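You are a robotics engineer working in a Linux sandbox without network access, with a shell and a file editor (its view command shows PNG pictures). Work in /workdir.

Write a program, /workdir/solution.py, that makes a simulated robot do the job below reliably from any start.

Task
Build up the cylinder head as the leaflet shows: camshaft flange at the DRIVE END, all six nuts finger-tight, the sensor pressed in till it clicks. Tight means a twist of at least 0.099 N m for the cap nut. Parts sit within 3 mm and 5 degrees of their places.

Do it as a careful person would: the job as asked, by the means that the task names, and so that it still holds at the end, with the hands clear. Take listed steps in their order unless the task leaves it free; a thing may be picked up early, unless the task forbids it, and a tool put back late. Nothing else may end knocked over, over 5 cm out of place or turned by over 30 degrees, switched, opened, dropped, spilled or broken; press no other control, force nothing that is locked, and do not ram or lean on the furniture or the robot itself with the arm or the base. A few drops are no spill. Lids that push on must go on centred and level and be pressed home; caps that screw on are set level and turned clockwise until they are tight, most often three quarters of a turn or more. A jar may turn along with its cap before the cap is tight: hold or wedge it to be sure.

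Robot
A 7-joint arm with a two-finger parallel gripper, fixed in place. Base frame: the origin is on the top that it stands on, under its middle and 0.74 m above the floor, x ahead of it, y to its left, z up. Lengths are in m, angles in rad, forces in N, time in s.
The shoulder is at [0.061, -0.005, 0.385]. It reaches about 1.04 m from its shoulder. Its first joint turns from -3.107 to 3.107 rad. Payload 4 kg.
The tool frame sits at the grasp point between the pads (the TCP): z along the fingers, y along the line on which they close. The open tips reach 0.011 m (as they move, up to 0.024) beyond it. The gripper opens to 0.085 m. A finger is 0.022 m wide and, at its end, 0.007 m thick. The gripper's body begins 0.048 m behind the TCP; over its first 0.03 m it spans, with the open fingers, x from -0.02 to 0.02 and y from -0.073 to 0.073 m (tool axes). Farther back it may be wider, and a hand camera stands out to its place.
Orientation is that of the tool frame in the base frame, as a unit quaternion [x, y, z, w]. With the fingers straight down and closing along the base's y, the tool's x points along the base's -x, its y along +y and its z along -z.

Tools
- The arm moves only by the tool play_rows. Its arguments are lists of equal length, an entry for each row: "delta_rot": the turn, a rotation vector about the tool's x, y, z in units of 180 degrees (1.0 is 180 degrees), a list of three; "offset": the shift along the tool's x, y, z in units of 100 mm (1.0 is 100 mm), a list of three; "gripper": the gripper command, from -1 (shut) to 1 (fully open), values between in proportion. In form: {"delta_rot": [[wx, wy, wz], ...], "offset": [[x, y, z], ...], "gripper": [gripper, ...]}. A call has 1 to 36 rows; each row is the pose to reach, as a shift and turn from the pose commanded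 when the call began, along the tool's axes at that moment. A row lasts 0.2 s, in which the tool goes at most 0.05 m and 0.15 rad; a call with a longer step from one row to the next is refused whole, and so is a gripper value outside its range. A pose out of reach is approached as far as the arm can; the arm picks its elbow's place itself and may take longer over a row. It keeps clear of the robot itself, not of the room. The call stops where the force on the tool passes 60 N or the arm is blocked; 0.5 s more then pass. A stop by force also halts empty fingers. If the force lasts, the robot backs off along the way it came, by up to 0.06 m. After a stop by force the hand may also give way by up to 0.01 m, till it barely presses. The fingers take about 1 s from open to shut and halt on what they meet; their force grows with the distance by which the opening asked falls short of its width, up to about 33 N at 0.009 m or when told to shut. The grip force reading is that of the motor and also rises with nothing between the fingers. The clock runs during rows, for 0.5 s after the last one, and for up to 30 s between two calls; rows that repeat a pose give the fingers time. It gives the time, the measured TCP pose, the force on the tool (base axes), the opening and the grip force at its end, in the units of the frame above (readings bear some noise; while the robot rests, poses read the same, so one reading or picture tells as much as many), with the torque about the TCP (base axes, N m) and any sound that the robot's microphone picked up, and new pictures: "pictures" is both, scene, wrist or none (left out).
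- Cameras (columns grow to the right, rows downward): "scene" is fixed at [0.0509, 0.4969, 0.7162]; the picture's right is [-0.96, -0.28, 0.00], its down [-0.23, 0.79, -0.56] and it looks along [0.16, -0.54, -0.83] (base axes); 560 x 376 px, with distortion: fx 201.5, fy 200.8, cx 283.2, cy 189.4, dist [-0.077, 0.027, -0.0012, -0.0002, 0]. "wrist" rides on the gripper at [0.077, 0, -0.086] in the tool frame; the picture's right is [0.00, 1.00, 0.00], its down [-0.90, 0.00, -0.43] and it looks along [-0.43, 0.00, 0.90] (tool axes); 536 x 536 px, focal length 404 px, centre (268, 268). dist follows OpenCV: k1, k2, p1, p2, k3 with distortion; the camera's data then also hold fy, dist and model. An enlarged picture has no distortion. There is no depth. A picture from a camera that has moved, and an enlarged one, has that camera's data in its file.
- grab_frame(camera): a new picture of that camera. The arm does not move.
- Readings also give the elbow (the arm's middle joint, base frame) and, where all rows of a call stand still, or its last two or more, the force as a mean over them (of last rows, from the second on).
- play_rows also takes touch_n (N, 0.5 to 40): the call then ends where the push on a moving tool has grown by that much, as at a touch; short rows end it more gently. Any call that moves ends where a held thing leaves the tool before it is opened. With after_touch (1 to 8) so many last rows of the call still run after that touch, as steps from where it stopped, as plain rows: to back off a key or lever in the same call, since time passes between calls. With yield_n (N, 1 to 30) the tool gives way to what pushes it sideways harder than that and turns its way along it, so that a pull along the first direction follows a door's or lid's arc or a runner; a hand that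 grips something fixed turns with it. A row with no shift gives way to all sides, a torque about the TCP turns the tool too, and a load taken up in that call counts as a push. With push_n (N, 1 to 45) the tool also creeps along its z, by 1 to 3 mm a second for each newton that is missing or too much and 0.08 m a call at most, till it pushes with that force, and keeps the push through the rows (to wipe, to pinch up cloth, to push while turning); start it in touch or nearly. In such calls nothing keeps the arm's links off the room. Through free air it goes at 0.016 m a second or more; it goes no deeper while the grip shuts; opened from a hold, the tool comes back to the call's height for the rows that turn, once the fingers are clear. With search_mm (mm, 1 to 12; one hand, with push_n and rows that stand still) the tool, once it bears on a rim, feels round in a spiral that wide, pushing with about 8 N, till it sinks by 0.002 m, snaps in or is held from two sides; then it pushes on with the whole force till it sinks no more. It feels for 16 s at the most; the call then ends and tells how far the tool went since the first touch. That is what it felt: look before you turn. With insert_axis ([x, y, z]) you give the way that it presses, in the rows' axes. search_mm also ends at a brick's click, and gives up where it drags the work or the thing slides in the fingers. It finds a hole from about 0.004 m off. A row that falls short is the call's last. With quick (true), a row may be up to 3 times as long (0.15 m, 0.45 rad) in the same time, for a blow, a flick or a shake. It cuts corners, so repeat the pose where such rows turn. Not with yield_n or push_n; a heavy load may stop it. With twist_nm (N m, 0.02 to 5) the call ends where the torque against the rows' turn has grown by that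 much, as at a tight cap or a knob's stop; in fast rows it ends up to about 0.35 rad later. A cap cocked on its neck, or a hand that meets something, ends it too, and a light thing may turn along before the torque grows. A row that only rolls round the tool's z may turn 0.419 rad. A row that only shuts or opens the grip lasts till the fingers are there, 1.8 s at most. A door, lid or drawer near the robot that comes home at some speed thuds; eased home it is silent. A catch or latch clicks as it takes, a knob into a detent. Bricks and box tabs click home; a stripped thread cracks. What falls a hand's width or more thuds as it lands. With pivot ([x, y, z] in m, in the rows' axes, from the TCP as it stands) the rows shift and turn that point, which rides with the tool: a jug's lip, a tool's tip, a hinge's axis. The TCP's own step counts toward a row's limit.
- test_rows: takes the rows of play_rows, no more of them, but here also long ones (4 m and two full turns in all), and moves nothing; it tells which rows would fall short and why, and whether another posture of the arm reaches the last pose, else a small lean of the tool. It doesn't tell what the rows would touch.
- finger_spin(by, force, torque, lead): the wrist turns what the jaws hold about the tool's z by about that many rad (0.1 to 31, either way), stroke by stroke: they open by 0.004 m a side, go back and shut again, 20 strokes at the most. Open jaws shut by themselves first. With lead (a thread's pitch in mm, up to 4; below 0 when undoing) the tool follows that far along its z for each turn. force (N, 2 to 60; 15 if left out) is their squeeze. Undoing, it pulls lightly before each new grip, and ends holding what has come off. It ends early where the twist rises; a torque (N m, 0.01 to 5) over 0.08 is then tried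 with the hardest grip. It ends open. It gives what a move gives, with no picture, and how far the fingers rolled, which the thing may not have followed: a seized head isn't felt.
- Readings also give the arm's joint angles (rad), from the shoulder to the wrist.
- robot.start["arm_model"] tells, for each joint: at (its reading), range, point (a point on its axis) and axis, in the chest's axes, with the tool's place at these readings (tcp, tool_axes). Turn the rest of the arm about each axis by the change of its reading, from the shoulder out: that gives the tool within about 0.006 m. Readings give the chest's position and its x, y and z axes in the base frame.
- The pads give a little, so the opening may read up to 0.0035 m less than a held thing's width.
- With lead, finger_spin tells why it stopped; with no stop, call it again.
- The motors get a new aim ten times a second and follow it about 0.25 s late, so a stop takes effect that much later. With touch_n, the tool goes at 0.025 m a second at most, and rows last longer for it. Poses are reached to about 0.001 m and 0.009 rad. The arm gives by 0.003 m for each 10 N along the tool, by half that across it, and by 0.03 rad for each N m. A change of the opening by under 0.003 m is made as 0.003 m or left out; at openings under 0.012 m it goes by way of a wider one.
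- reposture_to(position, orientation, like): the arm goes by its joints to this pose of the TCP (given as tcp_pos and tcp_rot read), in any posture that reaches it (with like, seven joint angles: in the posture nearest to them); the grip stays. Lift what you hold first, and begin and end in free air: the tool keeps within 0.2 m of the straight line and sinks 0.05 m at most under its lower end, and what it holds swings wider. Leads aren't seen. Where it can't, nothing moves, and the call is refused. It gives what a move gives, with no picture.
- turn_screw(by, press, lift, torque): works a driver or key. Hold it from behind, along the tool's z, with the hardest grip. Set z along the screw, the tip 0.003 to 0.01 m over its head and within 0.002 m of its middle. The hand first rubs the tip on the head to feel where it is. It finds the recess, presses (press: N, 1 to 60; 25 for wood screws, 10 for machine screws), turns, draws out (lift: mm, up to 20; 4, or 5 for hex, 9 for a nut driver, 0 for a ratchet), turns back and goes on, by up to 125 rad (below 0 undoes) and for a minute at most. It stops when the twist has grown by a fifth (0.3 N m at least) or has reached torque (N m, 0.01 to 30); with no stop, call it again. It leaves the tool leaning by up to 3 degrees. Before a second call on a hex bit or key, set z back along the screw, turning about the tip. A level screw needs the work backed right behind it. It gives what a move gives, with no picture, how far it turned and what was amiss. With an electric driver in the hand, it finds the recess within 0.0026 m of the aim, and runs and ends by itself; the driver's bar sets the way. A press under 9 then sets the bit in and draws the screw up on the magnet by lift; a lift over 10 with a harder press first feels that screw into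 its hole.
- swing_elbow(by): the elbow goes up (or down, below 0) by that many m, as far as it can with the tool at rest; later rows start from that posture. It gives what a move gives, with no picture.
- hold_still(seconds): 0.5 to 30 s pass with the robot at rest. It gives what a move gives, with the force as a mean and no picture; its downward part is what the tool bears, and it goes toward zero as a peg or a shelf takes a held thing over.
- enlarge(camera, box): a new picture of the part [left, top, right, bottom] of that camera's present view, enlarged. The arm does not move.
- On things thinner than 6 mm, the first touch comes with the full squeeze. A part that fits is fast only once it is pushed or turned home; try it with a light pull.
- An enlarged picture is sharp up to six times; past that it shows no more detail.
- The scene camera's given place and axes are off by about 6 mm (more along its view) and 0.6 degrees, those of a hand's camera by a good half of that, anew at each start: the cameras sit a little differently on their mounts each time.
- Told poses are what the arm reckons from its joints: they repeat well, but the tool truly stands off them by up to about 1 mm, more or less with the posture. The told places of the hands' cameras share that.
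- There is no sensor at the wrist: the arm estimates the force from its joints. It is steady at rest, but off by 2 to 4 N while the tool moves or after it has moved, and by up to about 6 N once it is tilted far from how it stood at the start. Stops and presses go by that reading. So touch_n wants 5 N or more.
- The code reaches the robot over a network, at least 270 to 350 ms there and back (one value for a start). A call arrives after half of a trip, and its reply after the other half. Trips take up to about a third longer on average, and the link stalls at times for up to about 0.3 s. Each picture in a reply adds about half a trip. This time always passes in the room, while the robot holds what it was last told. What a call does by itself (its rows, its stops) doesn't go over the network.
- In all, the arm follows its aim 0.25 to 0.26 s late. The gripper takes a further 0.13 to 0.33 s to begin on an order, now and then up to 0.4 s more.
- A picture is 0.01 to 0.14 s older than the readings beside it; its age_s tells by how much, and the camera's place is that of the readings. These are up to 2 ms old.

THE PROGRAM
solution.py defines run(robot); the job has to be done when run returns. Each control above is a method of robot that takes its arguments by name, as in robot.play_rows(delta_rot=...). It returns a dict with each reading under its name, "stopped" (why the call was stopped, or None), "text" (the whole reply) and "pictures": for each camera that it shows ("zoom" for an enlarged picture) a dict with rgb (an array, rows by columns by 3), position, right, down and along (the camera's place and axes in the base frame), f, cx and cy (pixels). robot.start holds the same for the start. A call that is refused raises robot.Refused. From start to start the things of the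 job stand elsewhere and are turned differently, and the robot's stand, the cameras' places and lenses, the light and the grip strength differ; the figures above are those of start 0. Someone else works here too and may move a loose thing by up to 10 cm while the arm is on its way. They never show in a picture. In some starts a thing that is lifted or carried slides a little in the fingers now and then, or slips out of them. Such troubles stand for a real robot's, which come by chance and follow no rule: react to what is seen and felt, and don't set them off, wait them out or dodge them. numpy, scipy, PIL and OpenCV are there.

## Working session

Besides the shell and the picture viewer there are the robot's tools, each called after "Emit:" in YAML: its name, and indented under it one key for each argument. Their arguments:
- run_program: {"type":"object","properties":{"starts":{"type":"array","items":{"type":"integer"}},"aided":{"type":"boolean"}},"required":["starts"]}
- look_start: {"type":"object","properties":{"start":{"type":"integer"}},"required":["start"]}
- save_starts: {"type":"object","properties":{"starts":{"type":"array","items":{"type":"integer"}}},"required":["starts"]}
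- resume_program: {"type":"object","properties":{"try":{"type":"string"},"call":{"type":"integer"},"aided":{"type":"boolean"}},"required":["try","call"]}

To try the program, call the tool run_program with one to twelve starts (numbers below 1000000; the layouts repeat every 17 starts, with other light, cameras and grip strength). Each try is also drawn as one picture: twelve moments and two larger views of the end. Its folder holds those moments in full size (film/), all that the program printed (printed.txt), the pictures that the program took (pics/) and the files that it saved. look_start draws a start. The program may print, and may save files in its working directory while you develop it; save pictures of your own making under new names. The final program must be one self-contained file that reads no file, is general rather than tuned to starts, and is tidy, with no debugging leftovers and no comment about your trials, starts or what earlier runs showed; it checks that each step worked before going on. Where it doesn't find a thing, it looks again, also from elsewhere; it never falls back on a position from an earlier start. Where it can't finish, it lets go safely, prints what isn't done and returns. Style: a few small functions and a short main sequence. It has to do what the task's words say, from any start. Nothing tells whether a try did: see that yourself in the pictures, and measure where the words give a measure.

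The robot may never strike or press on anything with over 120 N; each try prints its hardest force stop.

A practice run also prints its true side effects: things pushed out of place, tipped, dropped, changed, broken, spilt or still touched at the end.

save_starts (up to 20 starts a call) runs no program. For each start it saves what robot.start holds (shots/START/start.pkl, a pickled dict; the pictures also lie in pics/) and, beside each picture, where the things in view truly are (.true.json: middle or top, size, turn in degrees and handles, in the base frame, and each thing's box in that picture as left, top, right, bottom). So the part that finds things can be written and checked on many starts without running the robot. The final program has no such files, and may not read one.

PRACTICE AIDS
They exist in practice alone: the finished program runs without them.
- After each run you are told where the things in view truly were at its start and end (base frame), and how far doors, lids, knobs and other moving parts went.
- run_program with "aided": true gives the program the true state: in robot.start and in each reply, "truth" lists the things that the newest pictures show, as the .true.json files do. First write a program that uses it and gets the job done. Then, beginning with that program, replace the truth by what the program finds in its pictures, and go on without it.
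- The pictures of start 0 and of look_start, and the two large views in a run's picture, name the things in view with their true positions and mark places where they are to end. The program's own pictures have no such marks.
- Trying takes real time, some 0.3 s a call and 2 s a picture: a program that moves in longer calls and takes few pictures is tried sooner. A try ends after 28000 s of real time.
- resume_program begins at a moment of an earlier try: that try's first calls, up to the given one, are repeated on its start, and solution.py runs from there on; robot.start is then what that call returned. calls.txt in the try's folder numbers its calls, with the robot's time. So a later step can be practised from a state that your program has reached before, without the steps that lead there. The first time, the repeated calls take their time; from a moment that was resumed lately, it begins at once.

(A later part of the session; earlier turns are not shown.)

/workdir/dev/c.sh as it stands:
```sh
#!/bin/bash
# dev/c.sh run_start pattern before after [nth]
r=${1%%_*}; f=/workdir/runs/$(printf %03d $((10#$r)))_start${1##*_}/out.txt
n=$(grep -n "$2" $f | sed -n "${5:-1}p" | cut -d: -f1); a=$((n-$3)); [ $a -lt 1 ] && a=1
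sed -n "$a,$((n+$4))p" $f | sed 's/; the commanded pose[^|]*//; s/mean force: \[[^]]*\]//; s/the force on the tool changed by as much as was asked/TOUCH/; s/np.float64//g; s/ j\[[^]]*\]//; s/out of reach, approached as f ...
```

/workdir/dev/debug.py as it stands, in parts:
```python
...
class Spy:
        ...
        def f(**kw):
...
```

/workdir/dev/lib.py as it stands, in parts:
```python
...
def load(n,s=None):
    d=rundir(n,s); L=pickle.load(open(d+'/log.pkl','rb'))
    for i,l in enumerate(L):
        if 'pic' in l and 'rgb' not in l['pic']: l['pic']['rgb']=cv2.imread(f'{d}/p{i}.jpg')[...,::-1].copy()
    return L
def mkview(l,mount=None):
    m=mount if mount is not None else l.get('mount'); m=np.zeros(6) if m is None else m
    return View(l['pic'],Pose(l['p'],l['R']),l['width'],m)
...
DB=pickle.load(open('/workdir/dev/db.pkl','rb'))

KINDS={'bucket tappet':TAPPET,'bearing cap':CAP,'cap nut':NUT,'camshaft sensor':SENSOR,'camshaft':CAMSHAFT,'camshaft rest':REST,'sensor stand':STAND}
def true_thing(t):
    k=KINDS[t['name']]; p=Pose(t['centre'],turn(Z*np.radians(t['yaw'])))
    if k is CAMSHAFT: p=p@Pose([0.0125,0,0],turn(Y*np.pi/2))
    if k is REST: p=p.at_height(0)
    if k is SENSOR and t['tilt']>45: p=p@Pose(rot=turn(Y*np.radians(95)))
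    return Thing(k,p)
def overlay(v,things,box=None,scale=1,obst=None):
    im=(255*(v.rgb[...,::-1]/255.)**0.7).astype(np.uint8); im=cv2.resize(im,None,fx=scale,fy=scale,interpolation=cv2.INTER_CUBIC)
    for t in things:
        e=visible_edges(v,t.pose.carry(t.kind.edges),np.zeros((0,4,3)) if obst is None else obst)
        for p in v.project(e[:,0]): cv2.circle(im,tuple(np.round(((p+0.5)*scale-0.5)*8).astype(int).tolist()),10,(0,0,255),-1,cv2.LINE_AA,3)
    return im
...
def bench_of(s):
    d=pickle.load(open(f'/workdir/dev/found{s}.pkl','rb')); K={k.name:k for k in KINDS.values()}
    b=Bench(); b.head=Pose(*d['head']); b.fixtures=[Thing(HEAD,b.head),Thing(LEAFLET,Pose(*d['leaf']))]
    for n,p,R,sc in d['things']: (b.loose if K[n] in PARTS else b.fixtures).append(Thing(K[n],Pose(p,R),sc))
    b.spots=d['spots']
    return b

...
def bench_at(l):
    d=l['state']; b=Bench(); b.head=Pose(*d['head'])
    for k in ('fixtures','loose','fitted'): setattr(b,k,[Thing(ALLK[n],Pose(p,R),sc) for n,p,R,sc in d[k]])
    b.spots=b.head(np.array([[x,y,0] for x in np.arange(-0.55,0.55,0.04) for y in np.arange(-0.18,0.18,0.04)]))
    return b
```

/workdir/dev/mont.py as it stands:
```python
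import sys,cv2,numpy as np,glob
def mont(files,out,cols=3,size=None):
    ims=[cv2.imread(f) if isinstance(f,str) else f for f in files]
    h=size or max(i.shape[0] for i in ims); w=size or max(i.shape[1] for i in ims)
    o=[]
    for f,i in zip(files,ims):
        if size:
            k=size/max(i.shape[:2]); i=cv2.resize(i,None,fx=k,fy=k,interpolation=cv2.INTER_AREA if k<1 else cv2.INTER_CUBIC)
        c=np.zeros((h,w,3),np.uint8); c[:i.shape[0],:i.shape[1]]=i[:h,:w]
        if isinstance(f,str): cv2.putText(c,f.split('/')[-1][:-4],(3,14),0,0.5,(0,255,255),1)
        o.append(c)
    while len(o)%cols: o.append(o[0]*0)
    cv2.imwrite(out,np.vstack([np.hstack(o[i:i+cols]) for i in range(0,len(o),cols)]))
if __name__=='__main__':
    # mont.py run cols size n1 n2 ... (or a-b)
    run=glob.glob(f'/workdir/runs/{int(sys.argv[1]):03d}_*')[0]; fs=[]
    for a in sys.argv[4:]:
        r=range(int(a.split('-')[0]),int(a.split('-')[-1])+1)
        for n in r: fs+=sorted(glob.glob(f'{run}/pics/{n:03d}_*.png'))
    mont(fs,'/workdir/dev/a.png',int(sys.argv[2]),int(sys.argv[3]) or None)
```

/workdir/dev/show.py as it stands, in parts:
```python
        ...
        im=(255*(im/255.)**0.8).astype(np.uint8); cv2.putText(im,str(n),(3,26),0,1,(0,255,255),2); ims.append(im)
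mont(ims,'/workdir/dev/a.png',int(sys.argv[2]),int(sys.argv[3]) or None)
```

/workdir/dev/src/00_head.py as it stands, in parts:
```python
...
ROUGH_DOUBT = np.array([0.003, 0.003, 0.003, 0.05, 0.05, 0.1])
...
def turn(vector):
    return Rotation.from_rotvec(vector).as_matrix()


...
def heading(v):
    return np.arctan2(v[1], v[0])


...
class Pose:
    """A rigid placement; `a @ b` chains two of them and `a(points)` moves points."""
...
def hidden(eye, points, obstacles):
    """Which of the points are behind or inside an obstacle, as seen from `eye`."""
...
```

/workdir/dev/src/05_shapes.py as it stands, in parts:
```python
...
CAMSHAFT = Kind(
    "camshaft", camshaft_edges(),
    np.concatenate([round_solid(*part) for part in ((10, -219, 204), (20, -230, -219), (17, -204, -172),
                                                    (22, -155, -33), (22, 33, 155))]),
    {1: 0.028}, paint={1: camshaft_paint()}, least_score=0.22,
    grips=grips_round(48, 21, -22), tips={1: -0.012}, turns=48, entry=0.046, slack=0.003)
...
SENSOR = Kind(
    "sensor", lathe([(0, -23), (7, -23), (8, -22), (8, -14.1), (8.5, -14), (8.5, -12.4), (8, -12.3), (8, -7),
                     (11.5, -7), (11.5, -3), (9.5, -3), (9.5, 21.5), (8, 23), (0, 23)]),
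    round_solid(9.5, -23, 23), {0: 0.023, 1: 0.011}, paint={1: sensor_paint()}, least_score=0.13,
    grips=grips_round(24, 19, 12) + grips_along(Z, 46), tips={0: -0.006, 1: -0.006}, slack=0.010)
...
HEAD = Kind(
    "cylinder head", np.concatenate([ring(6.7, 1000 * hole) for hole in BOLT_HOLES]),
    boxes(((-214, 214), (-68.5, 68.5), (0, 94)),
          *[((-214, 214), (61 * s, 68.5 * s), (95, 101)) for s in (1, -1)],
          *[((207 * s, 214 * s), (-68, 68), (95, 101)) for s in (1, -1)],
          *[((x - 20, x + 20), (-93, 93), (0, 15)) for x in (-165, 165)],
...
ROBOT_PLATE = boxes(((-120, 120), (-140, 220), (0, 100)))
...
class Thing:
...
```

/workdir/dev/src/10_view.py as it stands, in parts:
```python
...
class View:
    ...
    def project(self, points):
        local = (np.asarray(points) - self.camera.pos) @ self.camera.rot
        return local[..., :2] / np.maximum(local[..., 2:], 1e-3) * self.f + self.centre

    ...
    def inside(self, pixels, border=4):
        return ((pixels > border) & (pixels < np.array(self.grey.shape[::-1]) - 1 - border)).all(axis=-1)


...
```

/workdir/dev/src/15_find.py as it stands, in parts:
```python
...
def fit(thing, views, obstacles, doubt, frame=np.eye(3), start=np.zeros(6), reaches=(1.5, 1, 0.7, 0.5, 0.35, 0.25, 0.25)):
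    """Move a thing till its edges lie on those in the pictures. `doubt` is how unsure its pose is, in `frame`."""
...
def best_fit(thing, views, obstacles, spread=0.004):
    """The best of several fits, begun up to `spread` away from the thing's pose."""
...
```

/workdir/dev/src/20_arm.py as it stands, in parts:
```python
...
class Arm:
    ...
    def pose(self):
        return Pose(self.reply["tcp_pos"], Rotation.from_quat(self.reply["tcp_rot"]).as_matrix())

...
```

```bash
cd /workdir; export OMP_NUM_THREADS=1 OPENBLAS_NUM_THREADS=1; cat > /tmp/cf.py <<'E'
exec(open('/workdir/dev/lib.py').read())
cv2.setNumThreads(1)
for s in range(17):
    b=bench_of(s); c=[t for t in b.loose if t.kind is CAMSHAFT][0]
    T=[true_thing(t) for t in DB[s]['T'] if t['name']=='camshaft']
    print(s,[(round(c.pose.rot[:,2]@t.pose.rot[:,2],2),(1000*(c.pose.pos-t.pose.pos)).round()) for t in T],flush=True)
L=load(27,1)
for i,l in enumerate(L):
    if 'state' in l and l['state']:
        b=bench_at(l); c=[t for t in b.loose if t.kind is CAMSHAFT]
        if c and (i<18 or 38<i<46): print(i,l['tag'],c[0].pose.pos,c[0].pose.rot[:,2],round(c[0].score,2))
print([t for t in DB[1]['T'] if t['name']=='camshaft'])
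E
python3 /tmp/cf.py; grep -n camshaft runs/027_start1/out.txt | head -20
```

```text
0 [(np.float64(1.0), array([-1.,  0., -0.]))]
1 [(np.float64(1.0), array([-8.,  1.,  0.]))]
2 [(np.float64(1.0), array([ 1.,  1., -0.]))]
3 [(np.float64(1.0), array([-5.,  0., -2.]))]
4 [(np.float64(1.0), array([-3.,  3., -2.]))]
5 [(np.float64(1.0), array([-1.,  1.,  3.]))]
6 [(np.float64(1.0), array([-2., -0., -0.]))]
7 [(np.float64(1.0), array([-1., -0., -0.]))]
8 [(np.float64(1.0), array([-2., -1., -1.]))]
9 [(np.float64(1.0), array([1., 1., 0.]))]
10 [(np.float64(1.0), array([-3., -0., -3.]))]
11 [(np.float64(1.0), array([-5.,  7., -1.]))]
12 [(np.float64(1.0), array([-2.,  3., -2.]))]
13 [(np.float64(1.0), array([-3.,  2., -4.]))]
14 [(np.float64(1.0), array([-6.,  6., -1.]))]
15 [(np.float64(1.0), array([0., 1., 0.]))]
16 [(np.float64(1.0), array([-5.,  1., -0.]))]
15 c32 look_at [0.3939 0.1898 0.0336] [-0.0771 -0.997   0.    ] 0.31
16 c40 view_from_above [0.3939 0.1898 0.0336] [-0.0771 -0.997   0.    ] 0.31
17 c42 view_from_above [0.3939 0.1898 0.0336] [-0.0771 -0.997   0.    ] 0.31
39 c126 insert [0.3939 0.1898 0.0336] [-0.0771 -0.997   0.    ] 0.31
40 c131 inspect [0.3939 0.1898 0.0336] [-0.0771 -0.997   0.    ] 0.31
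41 c133 look_at [0.3939 0.1898 0.0336] [-0.0771 -0.997   0.    ] 0.31
42 c138 insert [0.3939 0.1898 0.0336] [-0.0771 -0.997   0.    ] 0.31
43 c143 inspect [0.3939 0.1898 0.0336] [-0.0771 -0.997   0.    ] 0.31
44 c145 look_at [0.3939 0.1898 0.0336] [-0.0771 -0.997   0.    ] 0.31
45 c150 insert [0.3939 0.1898 0.0336] [-0.0771 -0.997   0.    ] 0.31
[{'name': 'camshaft', 'centre': [0.393, 0.177, 0.034], 'size': [0.434, 0.049, 0.049], 'yaw': 86.0, 'tilt': 0, 'foot_top_z': [0.01, 0.059]}]
203: plan camshaft q1 c15 w21 True True
207: look camshaft [np.float64(0.38)] [-0. -0.  1.  0. -0. 10.]
216: held camshaft 0.38 [ 0.2 -0.   0.4  0.3 12.  -2.3]
223: seated camshaft 0.39 0.1 0.39 [-0.   0.3  0.2 -2.8  1.6 -0.7]
```

```bash
cd /workdir; export OMP_NUM_THREADS=1 OPENBLAS_NUM_THREADS=1; cat > /tmp/cf.py <<'E'
exec(open('/workdir/dev/lib.py').read())
cv2.setNumThreads(1)
ims=[]
for s in (0,1,2,3,5,7,12,16):
    L=load(27,s); n=[i for i,l in enumerate(L) if 'look_at' in l['tag']][0]
    V=[mkview(l,L[n]['mount']) for l in L[:n]]; b=bench_at(L[n]); c=[t for t in b.loose if t.kind is CAMSHAFT][0]
    ob=np.concatenate([Thing(HEAD,b.head).solid, ROBOT_PLATE])
    a=best_fit(c,V,ob,0.006); f=best_fit(Thing(CAMSHAFT,c.pose@Pose(rot=turn(X*np.pi))),V,ob,0.006)
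    e=CAMSHAFT.edges; K=replace(CAMSHAFT,edges=e[np.abs(e[:,0,2])>0.165])
    sa=fit(Thing(K,a.pose),V,ob,ROUGH_DOUBT/10,reaches=(0.7,0.5)).score; sf=fit(Thing(K,f.pose),V,ob,ROUGH_DOUBT/10,reaches=(0.7,0.5)).score
    print(s,round(a.score,2),round(f.score,2),'ends',round(sa,2),round(sf,2),flush=True)
    if s==1:
        for v in V:
            if v.inside(v.project(c.pose([[0,0,-0.2],[0,0,0.2]]))).any(): ims.append(overlay(v,[c]))
print(len(ims))
mont(ims[:6],3,'/workdir/dev/a.png') if 0 else cv2.imwrite('/workdir/dev/a.png',np.vstack([np.hstack(ims[:3]),np.hstack(ims[3:6])]))
E
python3 /tmp/cf.py
```

```text
0 0.37 0.34 ends 0.31 0.19
1 0.35 0.4 ends 0.2 0.4
2 0.42 0.37 ends 0.4 0.22
3 0.39 0.35 ends 0.35 0.19
5 0.37 0.32 ends 0.37 0.22
7 0.41 0.37 ends 0.39 0.23
12 0.38 0.33 ends 0.35 0.18
16 0.42 0.38 ends 0.4 0.24
11
```

View /workdir/dev/a.png

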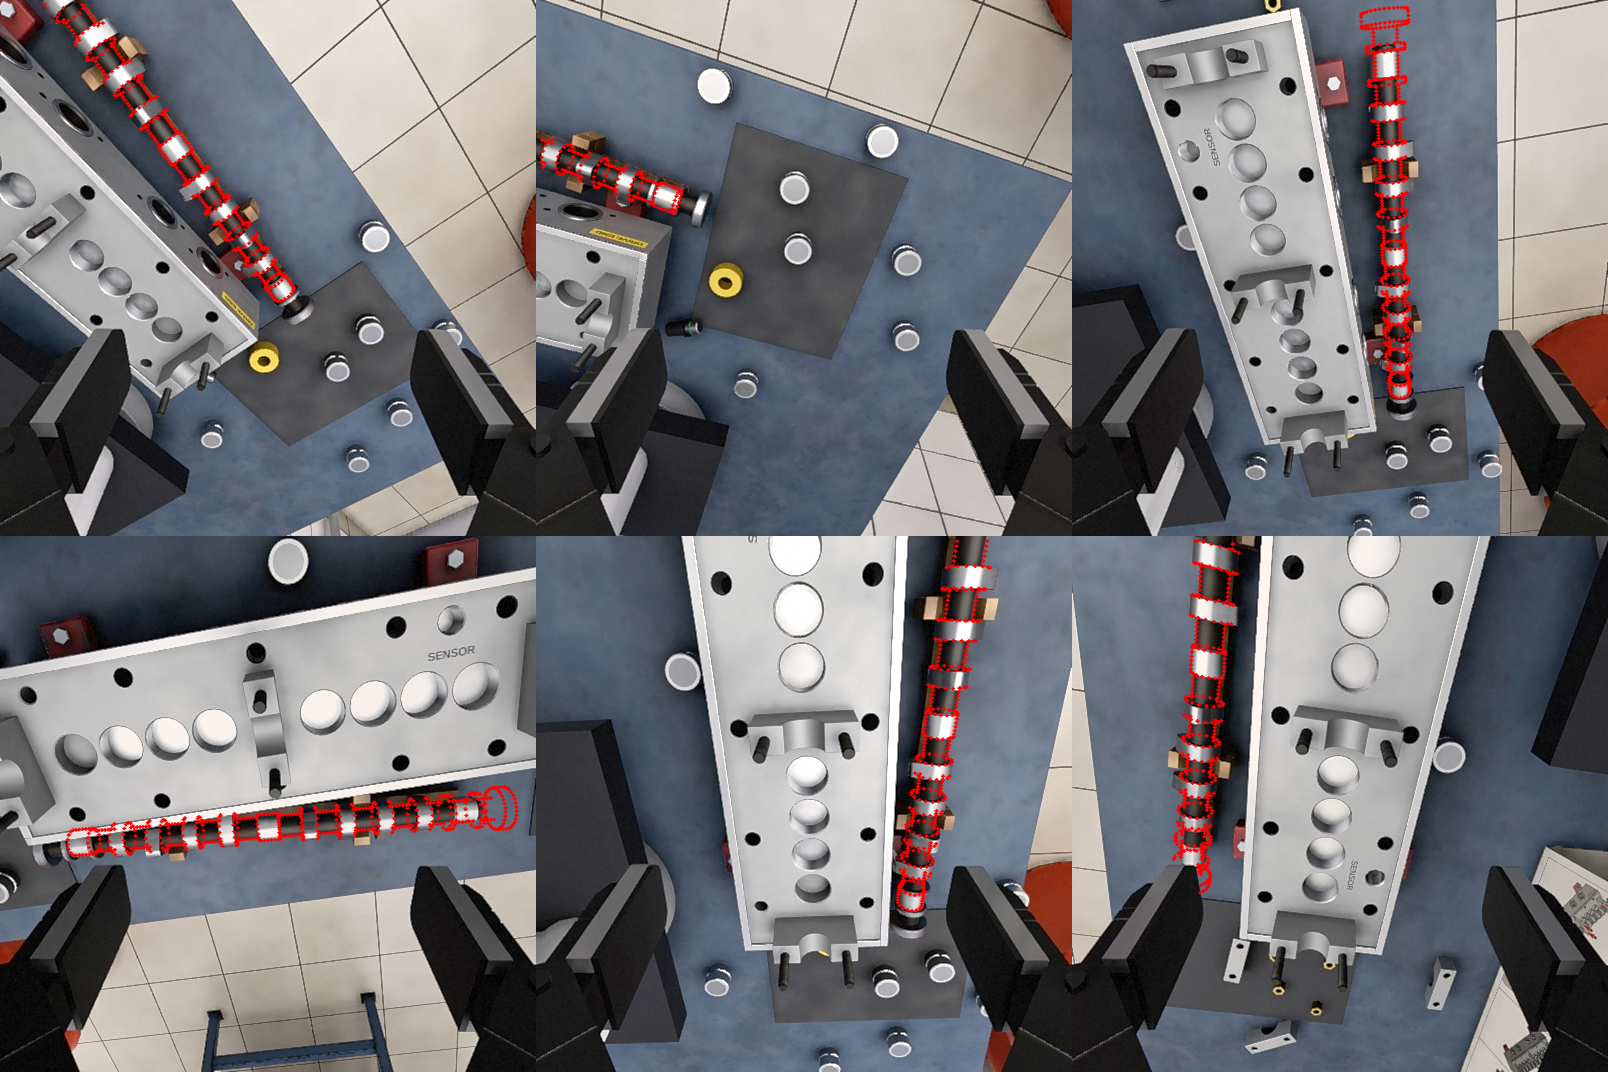

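```bash
cd /workdir; export OMP_NUM_THREADS=1 OPENBLAS_NUM_THREADS=1; cat > /tmp/sv.py <<'E'
exec(open('/workdir/dev/lib.py').read())
cv2.setNumThreads(1)
rows=[]
for s in (0,3,5,7,12,16,1,2):
    L=load(27,s); n=[i for i,l in enumerate(L) if 'look_at' in l['tag']][0]
    T=[true_thing(t) for t in DB[s]['T'] if t['name']=='camshaft sensor'][0]
    print(s,[t for t in DB[s]['T'] if t['name']=='camshaft sensor'])
    b=bench_at(L[n]); ob=np.concatenate([Thing(HEAD,b.head).solid, ROBOT_PLATE])
    c=[]
    for i,l in enumerate(L[:-1]):
        if 'pic' not in l: continue
        v=mkview(l,L[n]['mount']); p=v.project(T.pose.pos)
        if v.inside(p,25) and not hidden(v.camera.pos,T.pose.pos[None]+0.005*Z,np.concatenate([v.fingers,ob]))[0]:
            d=np.linalg.norm(v.camera.pos-T.pose.pos); c.append((d,i,v,p))
    c.sort(key=lambda x:x[0]); c=c[:3]+[x for x in c[3:] if x[1]<n][:5]
    ims=[]
    for d,i,v,p in c:
        k=160/(0.075*v.f/d); M=np.array([[k,0,80-k*p[0]],[0,k,80-k*p[1]]])
        im=cv2.warpAffine((255*(v.rgb[...,::-1]/255.)**0.6).astype(np.uint8),M,(160,160),flags=cv2.INTER_CUBIC)
        for q in v.project(T.pose([[0,0,-0.023],[0,0,0.023]])): cv2.circle(im,tuple((k*(q-p)+80).astype(int).tolist()),2,(0,0,255),-1)
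        cv2.putText(im,f'{s}:{i} {d*100:.0f}',(2,12),0,0.45,(0,255,255),1); ims.append(im)
    rows.append(np.hstack(ims+[np.zeros((160,160,3),np.uint8)]*(8-len(ims))))
cv2.imwrite('/workdir/dev/a.png',np.vstack(rows))
E
python3 /tmp/sv.py
```

```text
Traceback (most recent call last):
  File "/tmp/sv.py", line 6, in <module>
    T=[true_thing(t) for t in DB[s]['T'] if t['name']=='camshaft sensor'][0]
      ~~~~~~~~~~~~~~~~~~~~~~~~~~~~~~~~~~~~~~~~~~~~~~~~~~~~~~~~~~~~~~~~~~~^^^
IndexError: list index out of range
```

View /workdir/dev/a.png

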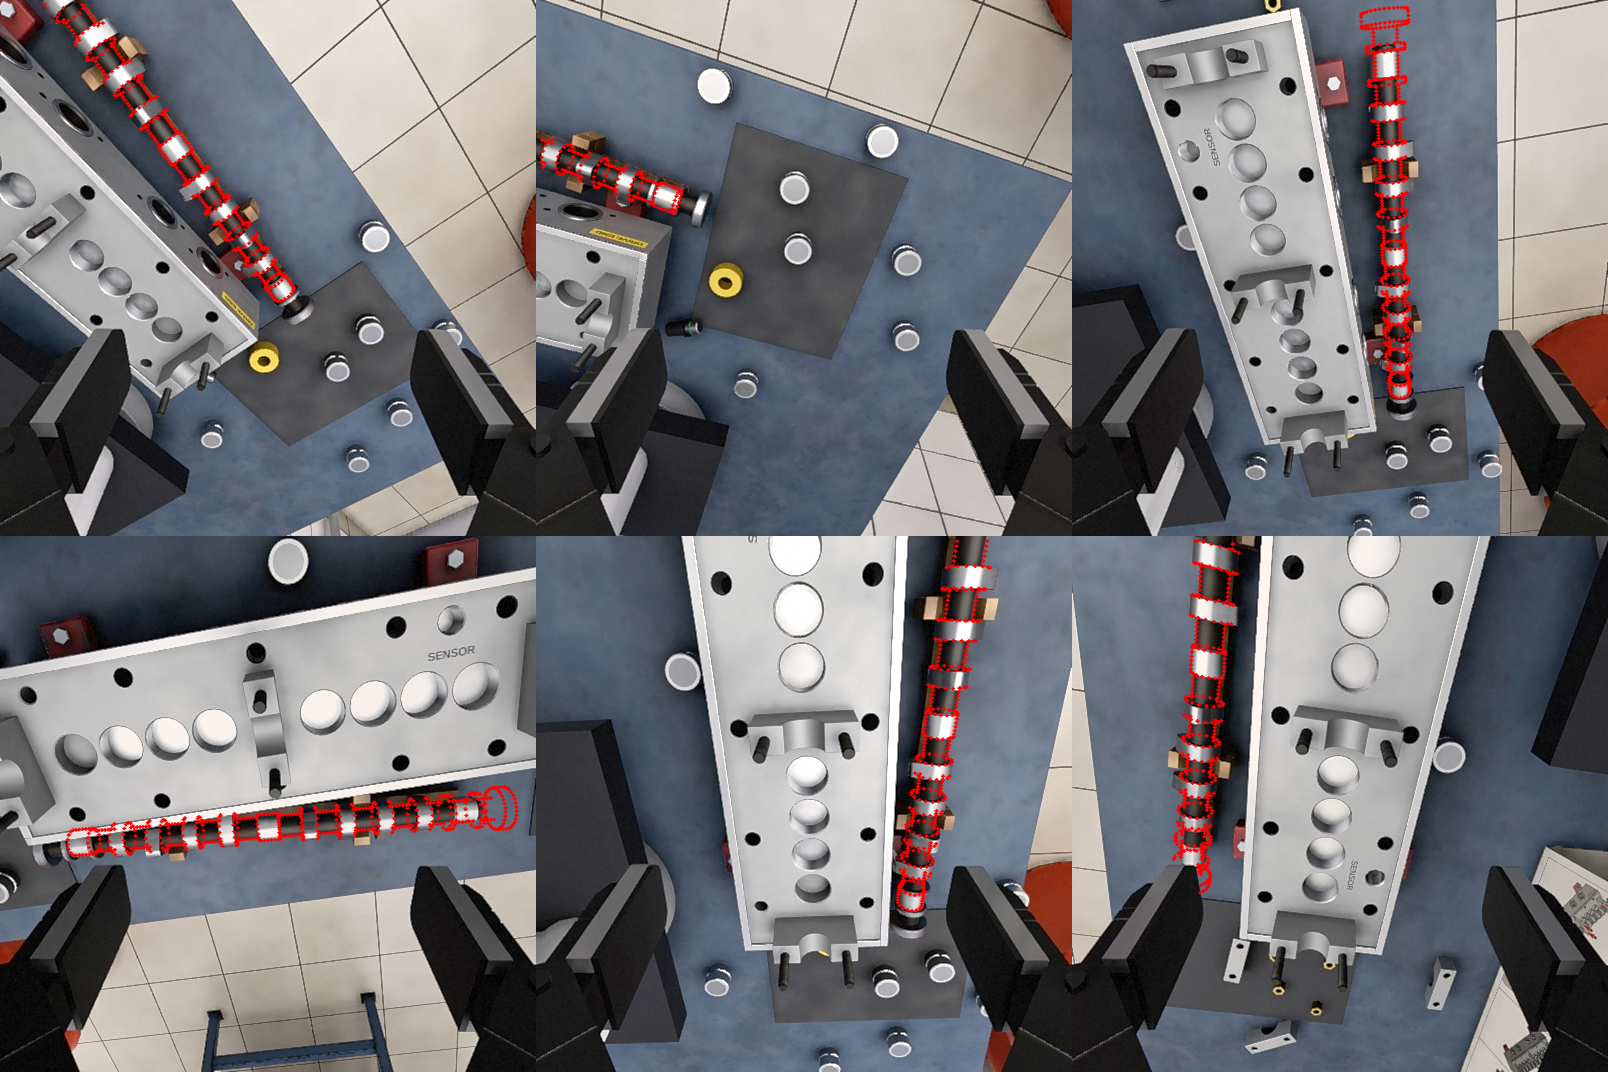

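```bash
cd /workdir; export OMP_NUM_THREADS=1 OPENBLAS_NUM_THREADS=1; cat > /tmp/q.py <<'E'
exec(open('/workdir/dev/lib.py').read())
for s in range(17):
    b=bench_of(s); f=[t for t in b.loose if t.kind is SENSOR]
    print(s,[(t['centre'],t['yaw'],t['tilt']) for t in DB[s]['T'] if t['name']=='camshaft sensor'],[(t.pose.pos.round(3),round(np.degrees(heading(t.pose.rot[:,2]))),round(t.score,2)) for t in f])
E
python3 /tmp/q.py; ls runs/027_start0 | grep -v '^p[0-9]'; grep -i sensor runs/027_start0/*.txt | head -5
```

```text
0 [] [(array([ 0.312, -0.074,  0.011]), 153, np.float64(0.26))]
1 [] [(array([ 0.208, -0.04 ,  0.013]), 124, np.float64(0.24))]
2 [] [(array([0.193, 0.155, 0.008]), -92, np.float64(0.16))]
3 [([0.303, -0.207, 0.014], 115.0, 95)] [(array([ 0.297, -0.209,  0.007]), 139, np.float64(0.18))]
4 [([0.141, -0.242, 0.011], 42.0, 95)] [(array([ 0.141, -0.242,  0.011]), 102, np.float64(0.25))]
5 [([0.389, 0.087, 0.011], -38.0, 95)] [(array([0.385, 0.093, 0.008]), 47, np.float64(0.17))]
6 [([0.147, -0.017, 0.011], -14.0, 95)] [(array([ 0.151, -0.018,  0.01 ]), -87, np.float64(0.24))]
7 [([0.32, -0.082, 0.014], -3.0, 95)] [(array([ 0.317, -0.075,  0.013]), 26, np.float64(0.17))]
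8 [([0.237, 0.031, 0.011], -132.0, 95)] [(array([0.237, 0.032, 0.011]), 173, np.float64(0.23))]
9 [([0.299, 0.029, 0.011], -114.0, 95)] [(array([0.299, 0.027, 0.011]), 174, np.float64(0.21))]
10 [] [(array([ 0.307, -0.08 ,  0.017]), 61, np.float64(0.17))]
11 [([0.201, -0.358, 0.014], 3.0, 95)] [(array([ 0.203, -0.358,  0.014]), 7, np.float64(0.27))]
12 [] [(array([ 0.27 , -0.217,  0.014]), -47, np.float64(0.24))]
13 [] [(array([ 0.258, -0.225,  0.027]), 46, np.float64(0.5))]
14 [([0.159, -0.292, 0.014], 66.0, 95)] [(array([ 0.165, -0.294,  0.008]), 43, np.float64(0.16))]
15 [([0.32, -0.02, 0.011], 159.0, 95)] [(array([ 0.319, -0.019,  0.012]), 158, np.float64(0.25))]
16 [] [(array([ 0.314, -0.025,  0.011]), -30, np.float64(0.24))]
calls.txt
film
film.png
log.pkl
out.txt
pics
printed.txt
solution.py
runs/027_start0/out.txt: plan sensor q1 c35 w48 False False
runs/027_start0/out.txt: look sensor [np.float64(0.28), np.float64(0.16)] [ 0. -1.  1. -0.  0. 32.]
runs/027_start0/out.txt: plan sensor q1 c18 w19 True False
runs/027_start0/out.txt: look sensor [np.float64(0.4), np.float64(0.39)] [  0.   0.  -3.  38. -85. -41.]
runs/027_start0/out.txt:the fingers met something above the sensor; trying again
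```

```bash
cd /workdir; export OMP_NUM_THREADS=1 OPENBLAS_NUM_THREADS=1; sed -i "s/T=\[true_thing.*$/T=[t for t in bench_at(L[n]).loose if t.kind is SENSOR][0]/; /print(s,\[t for t in DB/d" /tmp/sv.py; python3 /tmp/sv.py
```

```text
(no output)
```

View /workdir/dev/a.png

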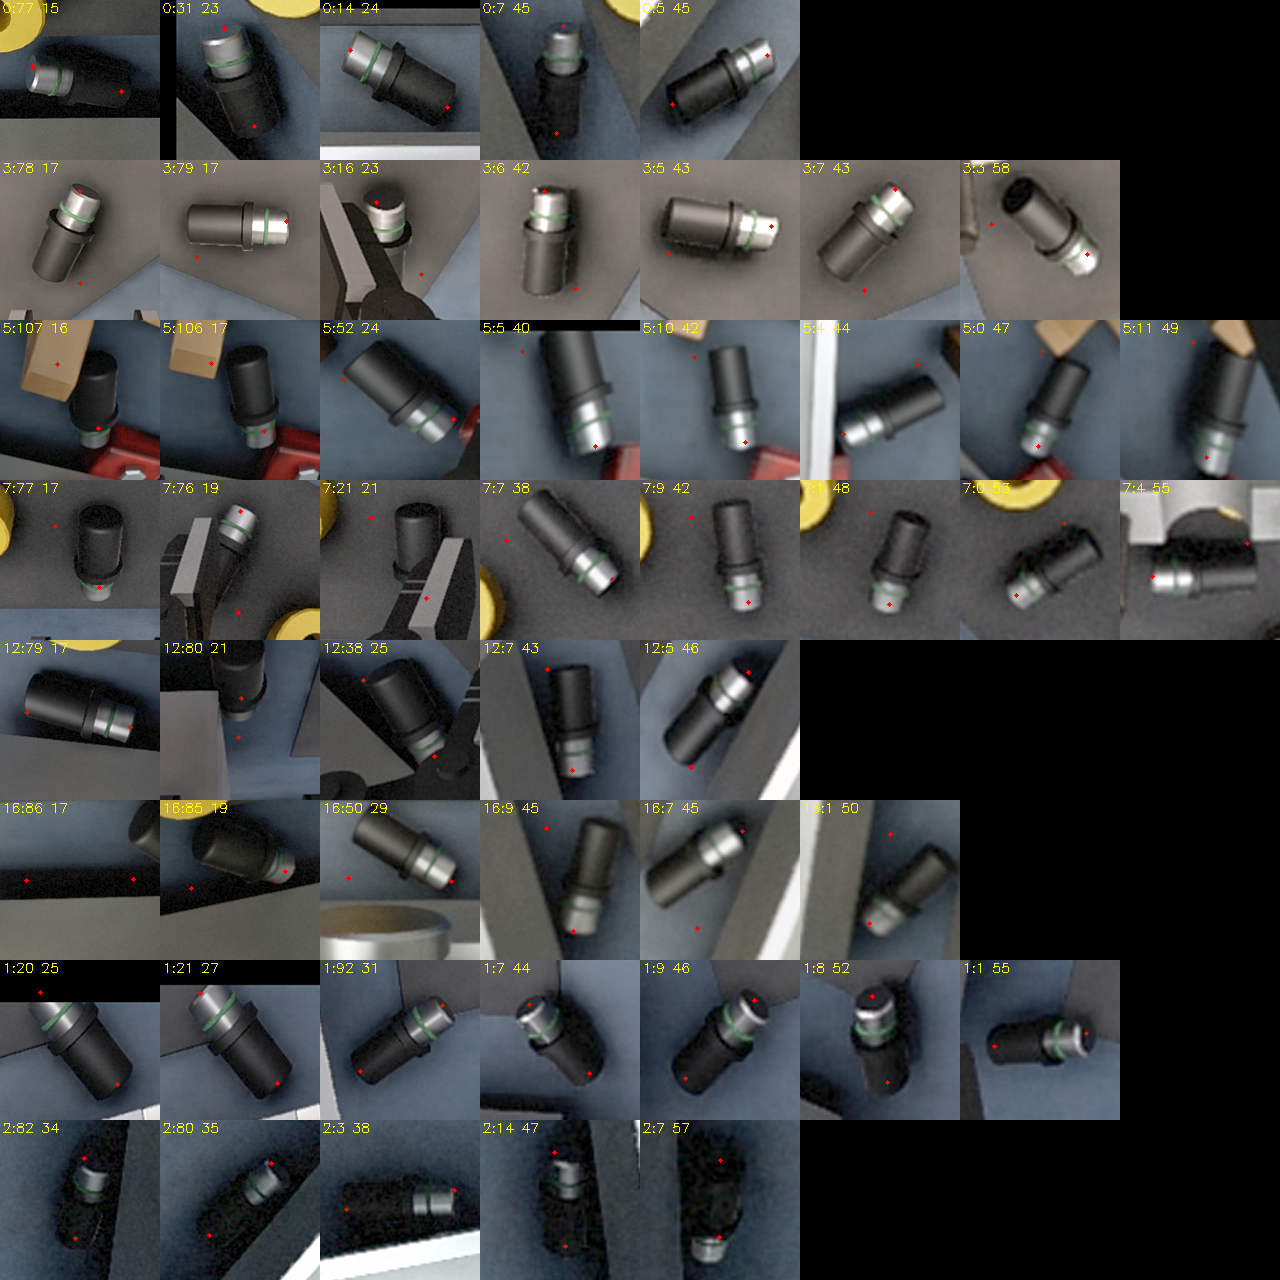

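```bash
cd /workdir; W=170 dev/c.sh 27_0 'plan sensor' 0 24; echo; W=170 dev/c.sh 27_3 'plan sensor' 0 16; echo;  W=170 dev/c.sh 27_7 'plan sensor' 0 22
```

```text
 plan sensor q1 c35 w48 False False
  [582] travel<approach  n20 t1511 H[-241.4,13.9,82.2] L45 F[1,-1,-1] w64.3 e18 
  [583] raise_elbow<travel swing_elbow [-0.8,1.0,0.2,2.0,-0.8,1.0,0.0] t1513 H[-242.3,13.4,81.9] L45 F[2,-1,-1] w64.3 e4 OOR: row 1
  [584] pic 77 look_at
 look sensor [(0.28), (0.16)] [ 0. -1.  1. -0.  0. 32.]
  [585] move<grasp  n1 t1516 H[-242.3,12.0,68.4] L45 F[2,-2,-2] w64.3 e4 
  [586] feel<grasp touch_n=8 n5 t1518 H[-242.4,11.9,28.6] L45 F[1,-1,-1] w64.3 e4 
  [587] grip<grasp  n1 t1520 H[-242.3,12.2,28.8] L45 F[1,-1,-1] w46.7 e4 
  [588] travel<carry  n17 t1524 H[-425.4,-79.6,53.3] L45 F[2,0,-2] w46.7 e3 
  [589] feel<set_aside touch_n=6 n3 t1527 H[-426.3,-79.3,31.9] L45 F[3,-1,-1] w46.7 e3 stopped in row 3: TOUCH
  [590] grip<let_go  n1 t1528 H[-426.2,-79.4,31.8] L45 F[3,0,-1] w58.4 e3 
  [591] move<let_go  n2 t1529 H[-425.7,-79.2,87.1] L45 F[4,-2,-5] w58.4 e3 
 plan sensor q1 c18 w19 True False
  [592] travel<approach  n15 t1534 H[-438.4,-57.3,89.3] L47 F[1,-1,-1] w35.2 e-14 
  [593] raise_elbow<travel swing_elbow [-1.3,1.1,-0.2,1.7,-0.7,0.9,2.3] t1536 H[-438.5,-57.5,88.1] L47 F[-1,0,-1] w35.2 e-4 OOR: row 1
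  [594] pic 78 look_at
 look sensor [(0.4), (0.39)] [  0.   0.  -3.  38. -85. -41.]
  [595] move<grasp  n1 t1539 H[-437.9,-56.0,69.9] L52 F[-2,1,-2] w35.2 e-6 
  [596] feel<grasp touch_n=8 n5 t1541 H[-438.5,-56.0,31.4] L52 F[-1,-2,2] w35.2 e-6 stopped in row 5: TOUCH
the fingers met something above the sensor; trying again
  [597] fit_part<run  n2 t1543 H[-437.5,-55.2,86.2] L52 F[0,0,-1] w35.2 e-6 
  [598] travel<view_from_above  n11 t1546 H[-351.6,-89.9,230.6] L13 F[-2,0,1] w85.1 e8 
  [599] pic 79 view_from_above
  [600] travel<view_from_above  n5 t1548 H[-479.1,-50.2,229.8] L25 F[-1,2,2] w85.1 e5 
  [601] pic 80 view_from_above

 plan sensor q1 c0 w19 True False
  [638] travel<approach  n18 t1578 H[-362.6,39.0,90.6] L0 F[1,1,0] w35.1 e6 
  [639] pic 78 look_at
 look sensor [(0.18), (0.45)] [   6.    4.   -2.    0.    0. -416.]
 plan sensor q1 c0 w46 True False
  [640] travel<approach  n11 t1583 H[-367.4,22.5,86.0] L0 F[0,0,0] w62.4 e2 
  [641] pic 79 look_at
 look sensor [(0.44), (0.22)] [ -1.   0.  -2.  -0.  -0. -17.]
  [642] move<grasp  n1 t1586 H[-366.3,23.7,68.4] L0 F[1,0,-1] w62.4 e1 
  [643] feel<grasp touch_n=8 n4 t1588 H[-366.3,23.2,28.9] L0 F[0,2,0] w62.4 e-1 
  [644] grip<grasp  n1 t1590 H[-366.3,23.1,28.9] L0 F[1,1,0] w46.3 e-1 
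  [645] travel<carry  n10 t1592 H[-415.3,-17.4,70.2] L0 F[1,1,0] w19.5 e6 stopped in row 5: the held thing left the tool
the sensor slipped out of the fingers; trying again
  [646] fit_part<run  n2 t1594 H[-415.7,-17.6,125.5] L0 F[0,1,0] w0.0 e8 
  [647] travel<view_from_above  n7 t1596 H[-345.5,-34.3,230.7] L12 F[1,1,0] w85.3 e8 
  [648] pic 80 view_from_above
  [649] travel<view_from_above  n5 t1598 H[-470.7,4.1,228.9] L25 F[1,1,2] w84.8 e3 

 plan sensor q1 c18 w19 True False
  [631] travel<approach  n36 t1667 H[-311.6,-28.4,119.9] L44 F[0,0,-1] w35.6 e21 
  [632] travel<approach  n3 t1669 H[-330.3,-12.5,88.7] L47 F[0,0,0] w35.6 e22 
  [633] raise_elbow<travel swing_elbow [-0.0,1.1,0.0,1.6,0.1,1.2,-2.6] t1672 H[-330.1,-12.9,89.0] L47 F[0,-1,0] w35.6 e0 OOR: row 1
  [634] pic 76 look_at
 look sensor [(0.14), (0.28)] [   2.  -10.    1.   -0.   -0. -424.]
 plan sensor q1 c14 w19 True False
  [635] travel<approach  n21 t1679 H[-343.7,-14.3,90.3] L30 F[0,0,0] w35.6 e-17 
  [636] raise_elbow<travel swing_elbow [-0.3,0.9,-0.2,1.9,0.3,0.9,-0.1] t1681 H[-343.5,-14.4,90.5] L30 F[0,-1,-1] w35.6 e-5 OOR: row 1
  [637] pic 77 look_at
 look sensor [(0.31), (0.31)] [  0.   2.  -1.  -0.   0. -40.]
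  [638] move<grasp  n1 t1684 H[-343.9,-13.9,74.9] L30 F[0,1,0] w35.6 e-5 
  [639] feel<grasp touch_n=8 n5 t1686 H[-342.8,-13.2,34.4] L30 F[1,0,0] w35.6 e-4 
  [640] grip<grasp  n1 t1688 H[-343.1,-14.0,34.8] L30 F[1,-1,-1] w18.8 e-4 
  [641] travel<carry  n20 t1693 H[-360.8,-159.8,66.3] L60 F[0,-1,-1] w18.8 e-13 
  [642] raise_elbow<travel swing_elbow [-0.6,1.5,-0.1,0.8,-0.4,1.8,2.7] t1696 H[-360.7,-160.2,66.1] L60 F[1,0,-2] w18.8 e-2 OOR: row 1
  [643] feel<set_aside touch_n=6 n3 t1698 H[-360.5,-159.7,45.8] L60 F[1,0,-1] w18.8 e-2 stopped in row 3: TOUCH
  [644] grip<let_go  n1 t1700 H[-360.5,-159.7,45.7] L60 F[2,0,-2] w29.1 e-2 
  [645] move<let_go  n2 t1701 H[-361.3,-159.3,100.7] L60 F[1,0,-2] w29.1 e-2 
 plan sensor q0 c4 w19 True True
  [646] travel<approach  n24 t1707 H[-344.2,-150.0,113.2] L0 F[1,0,0] w35.3 e15 
  [647] raise_elbow<travel swing_elbow [0.0,0.7,0.4,2.0,-0.5,0.5,-0.1] t1709 H[-344.2,-150.3,113.6] L0 F[0,0,0] w35.3 e7 OOR: row 1
  [648] pic 78 look_at
```

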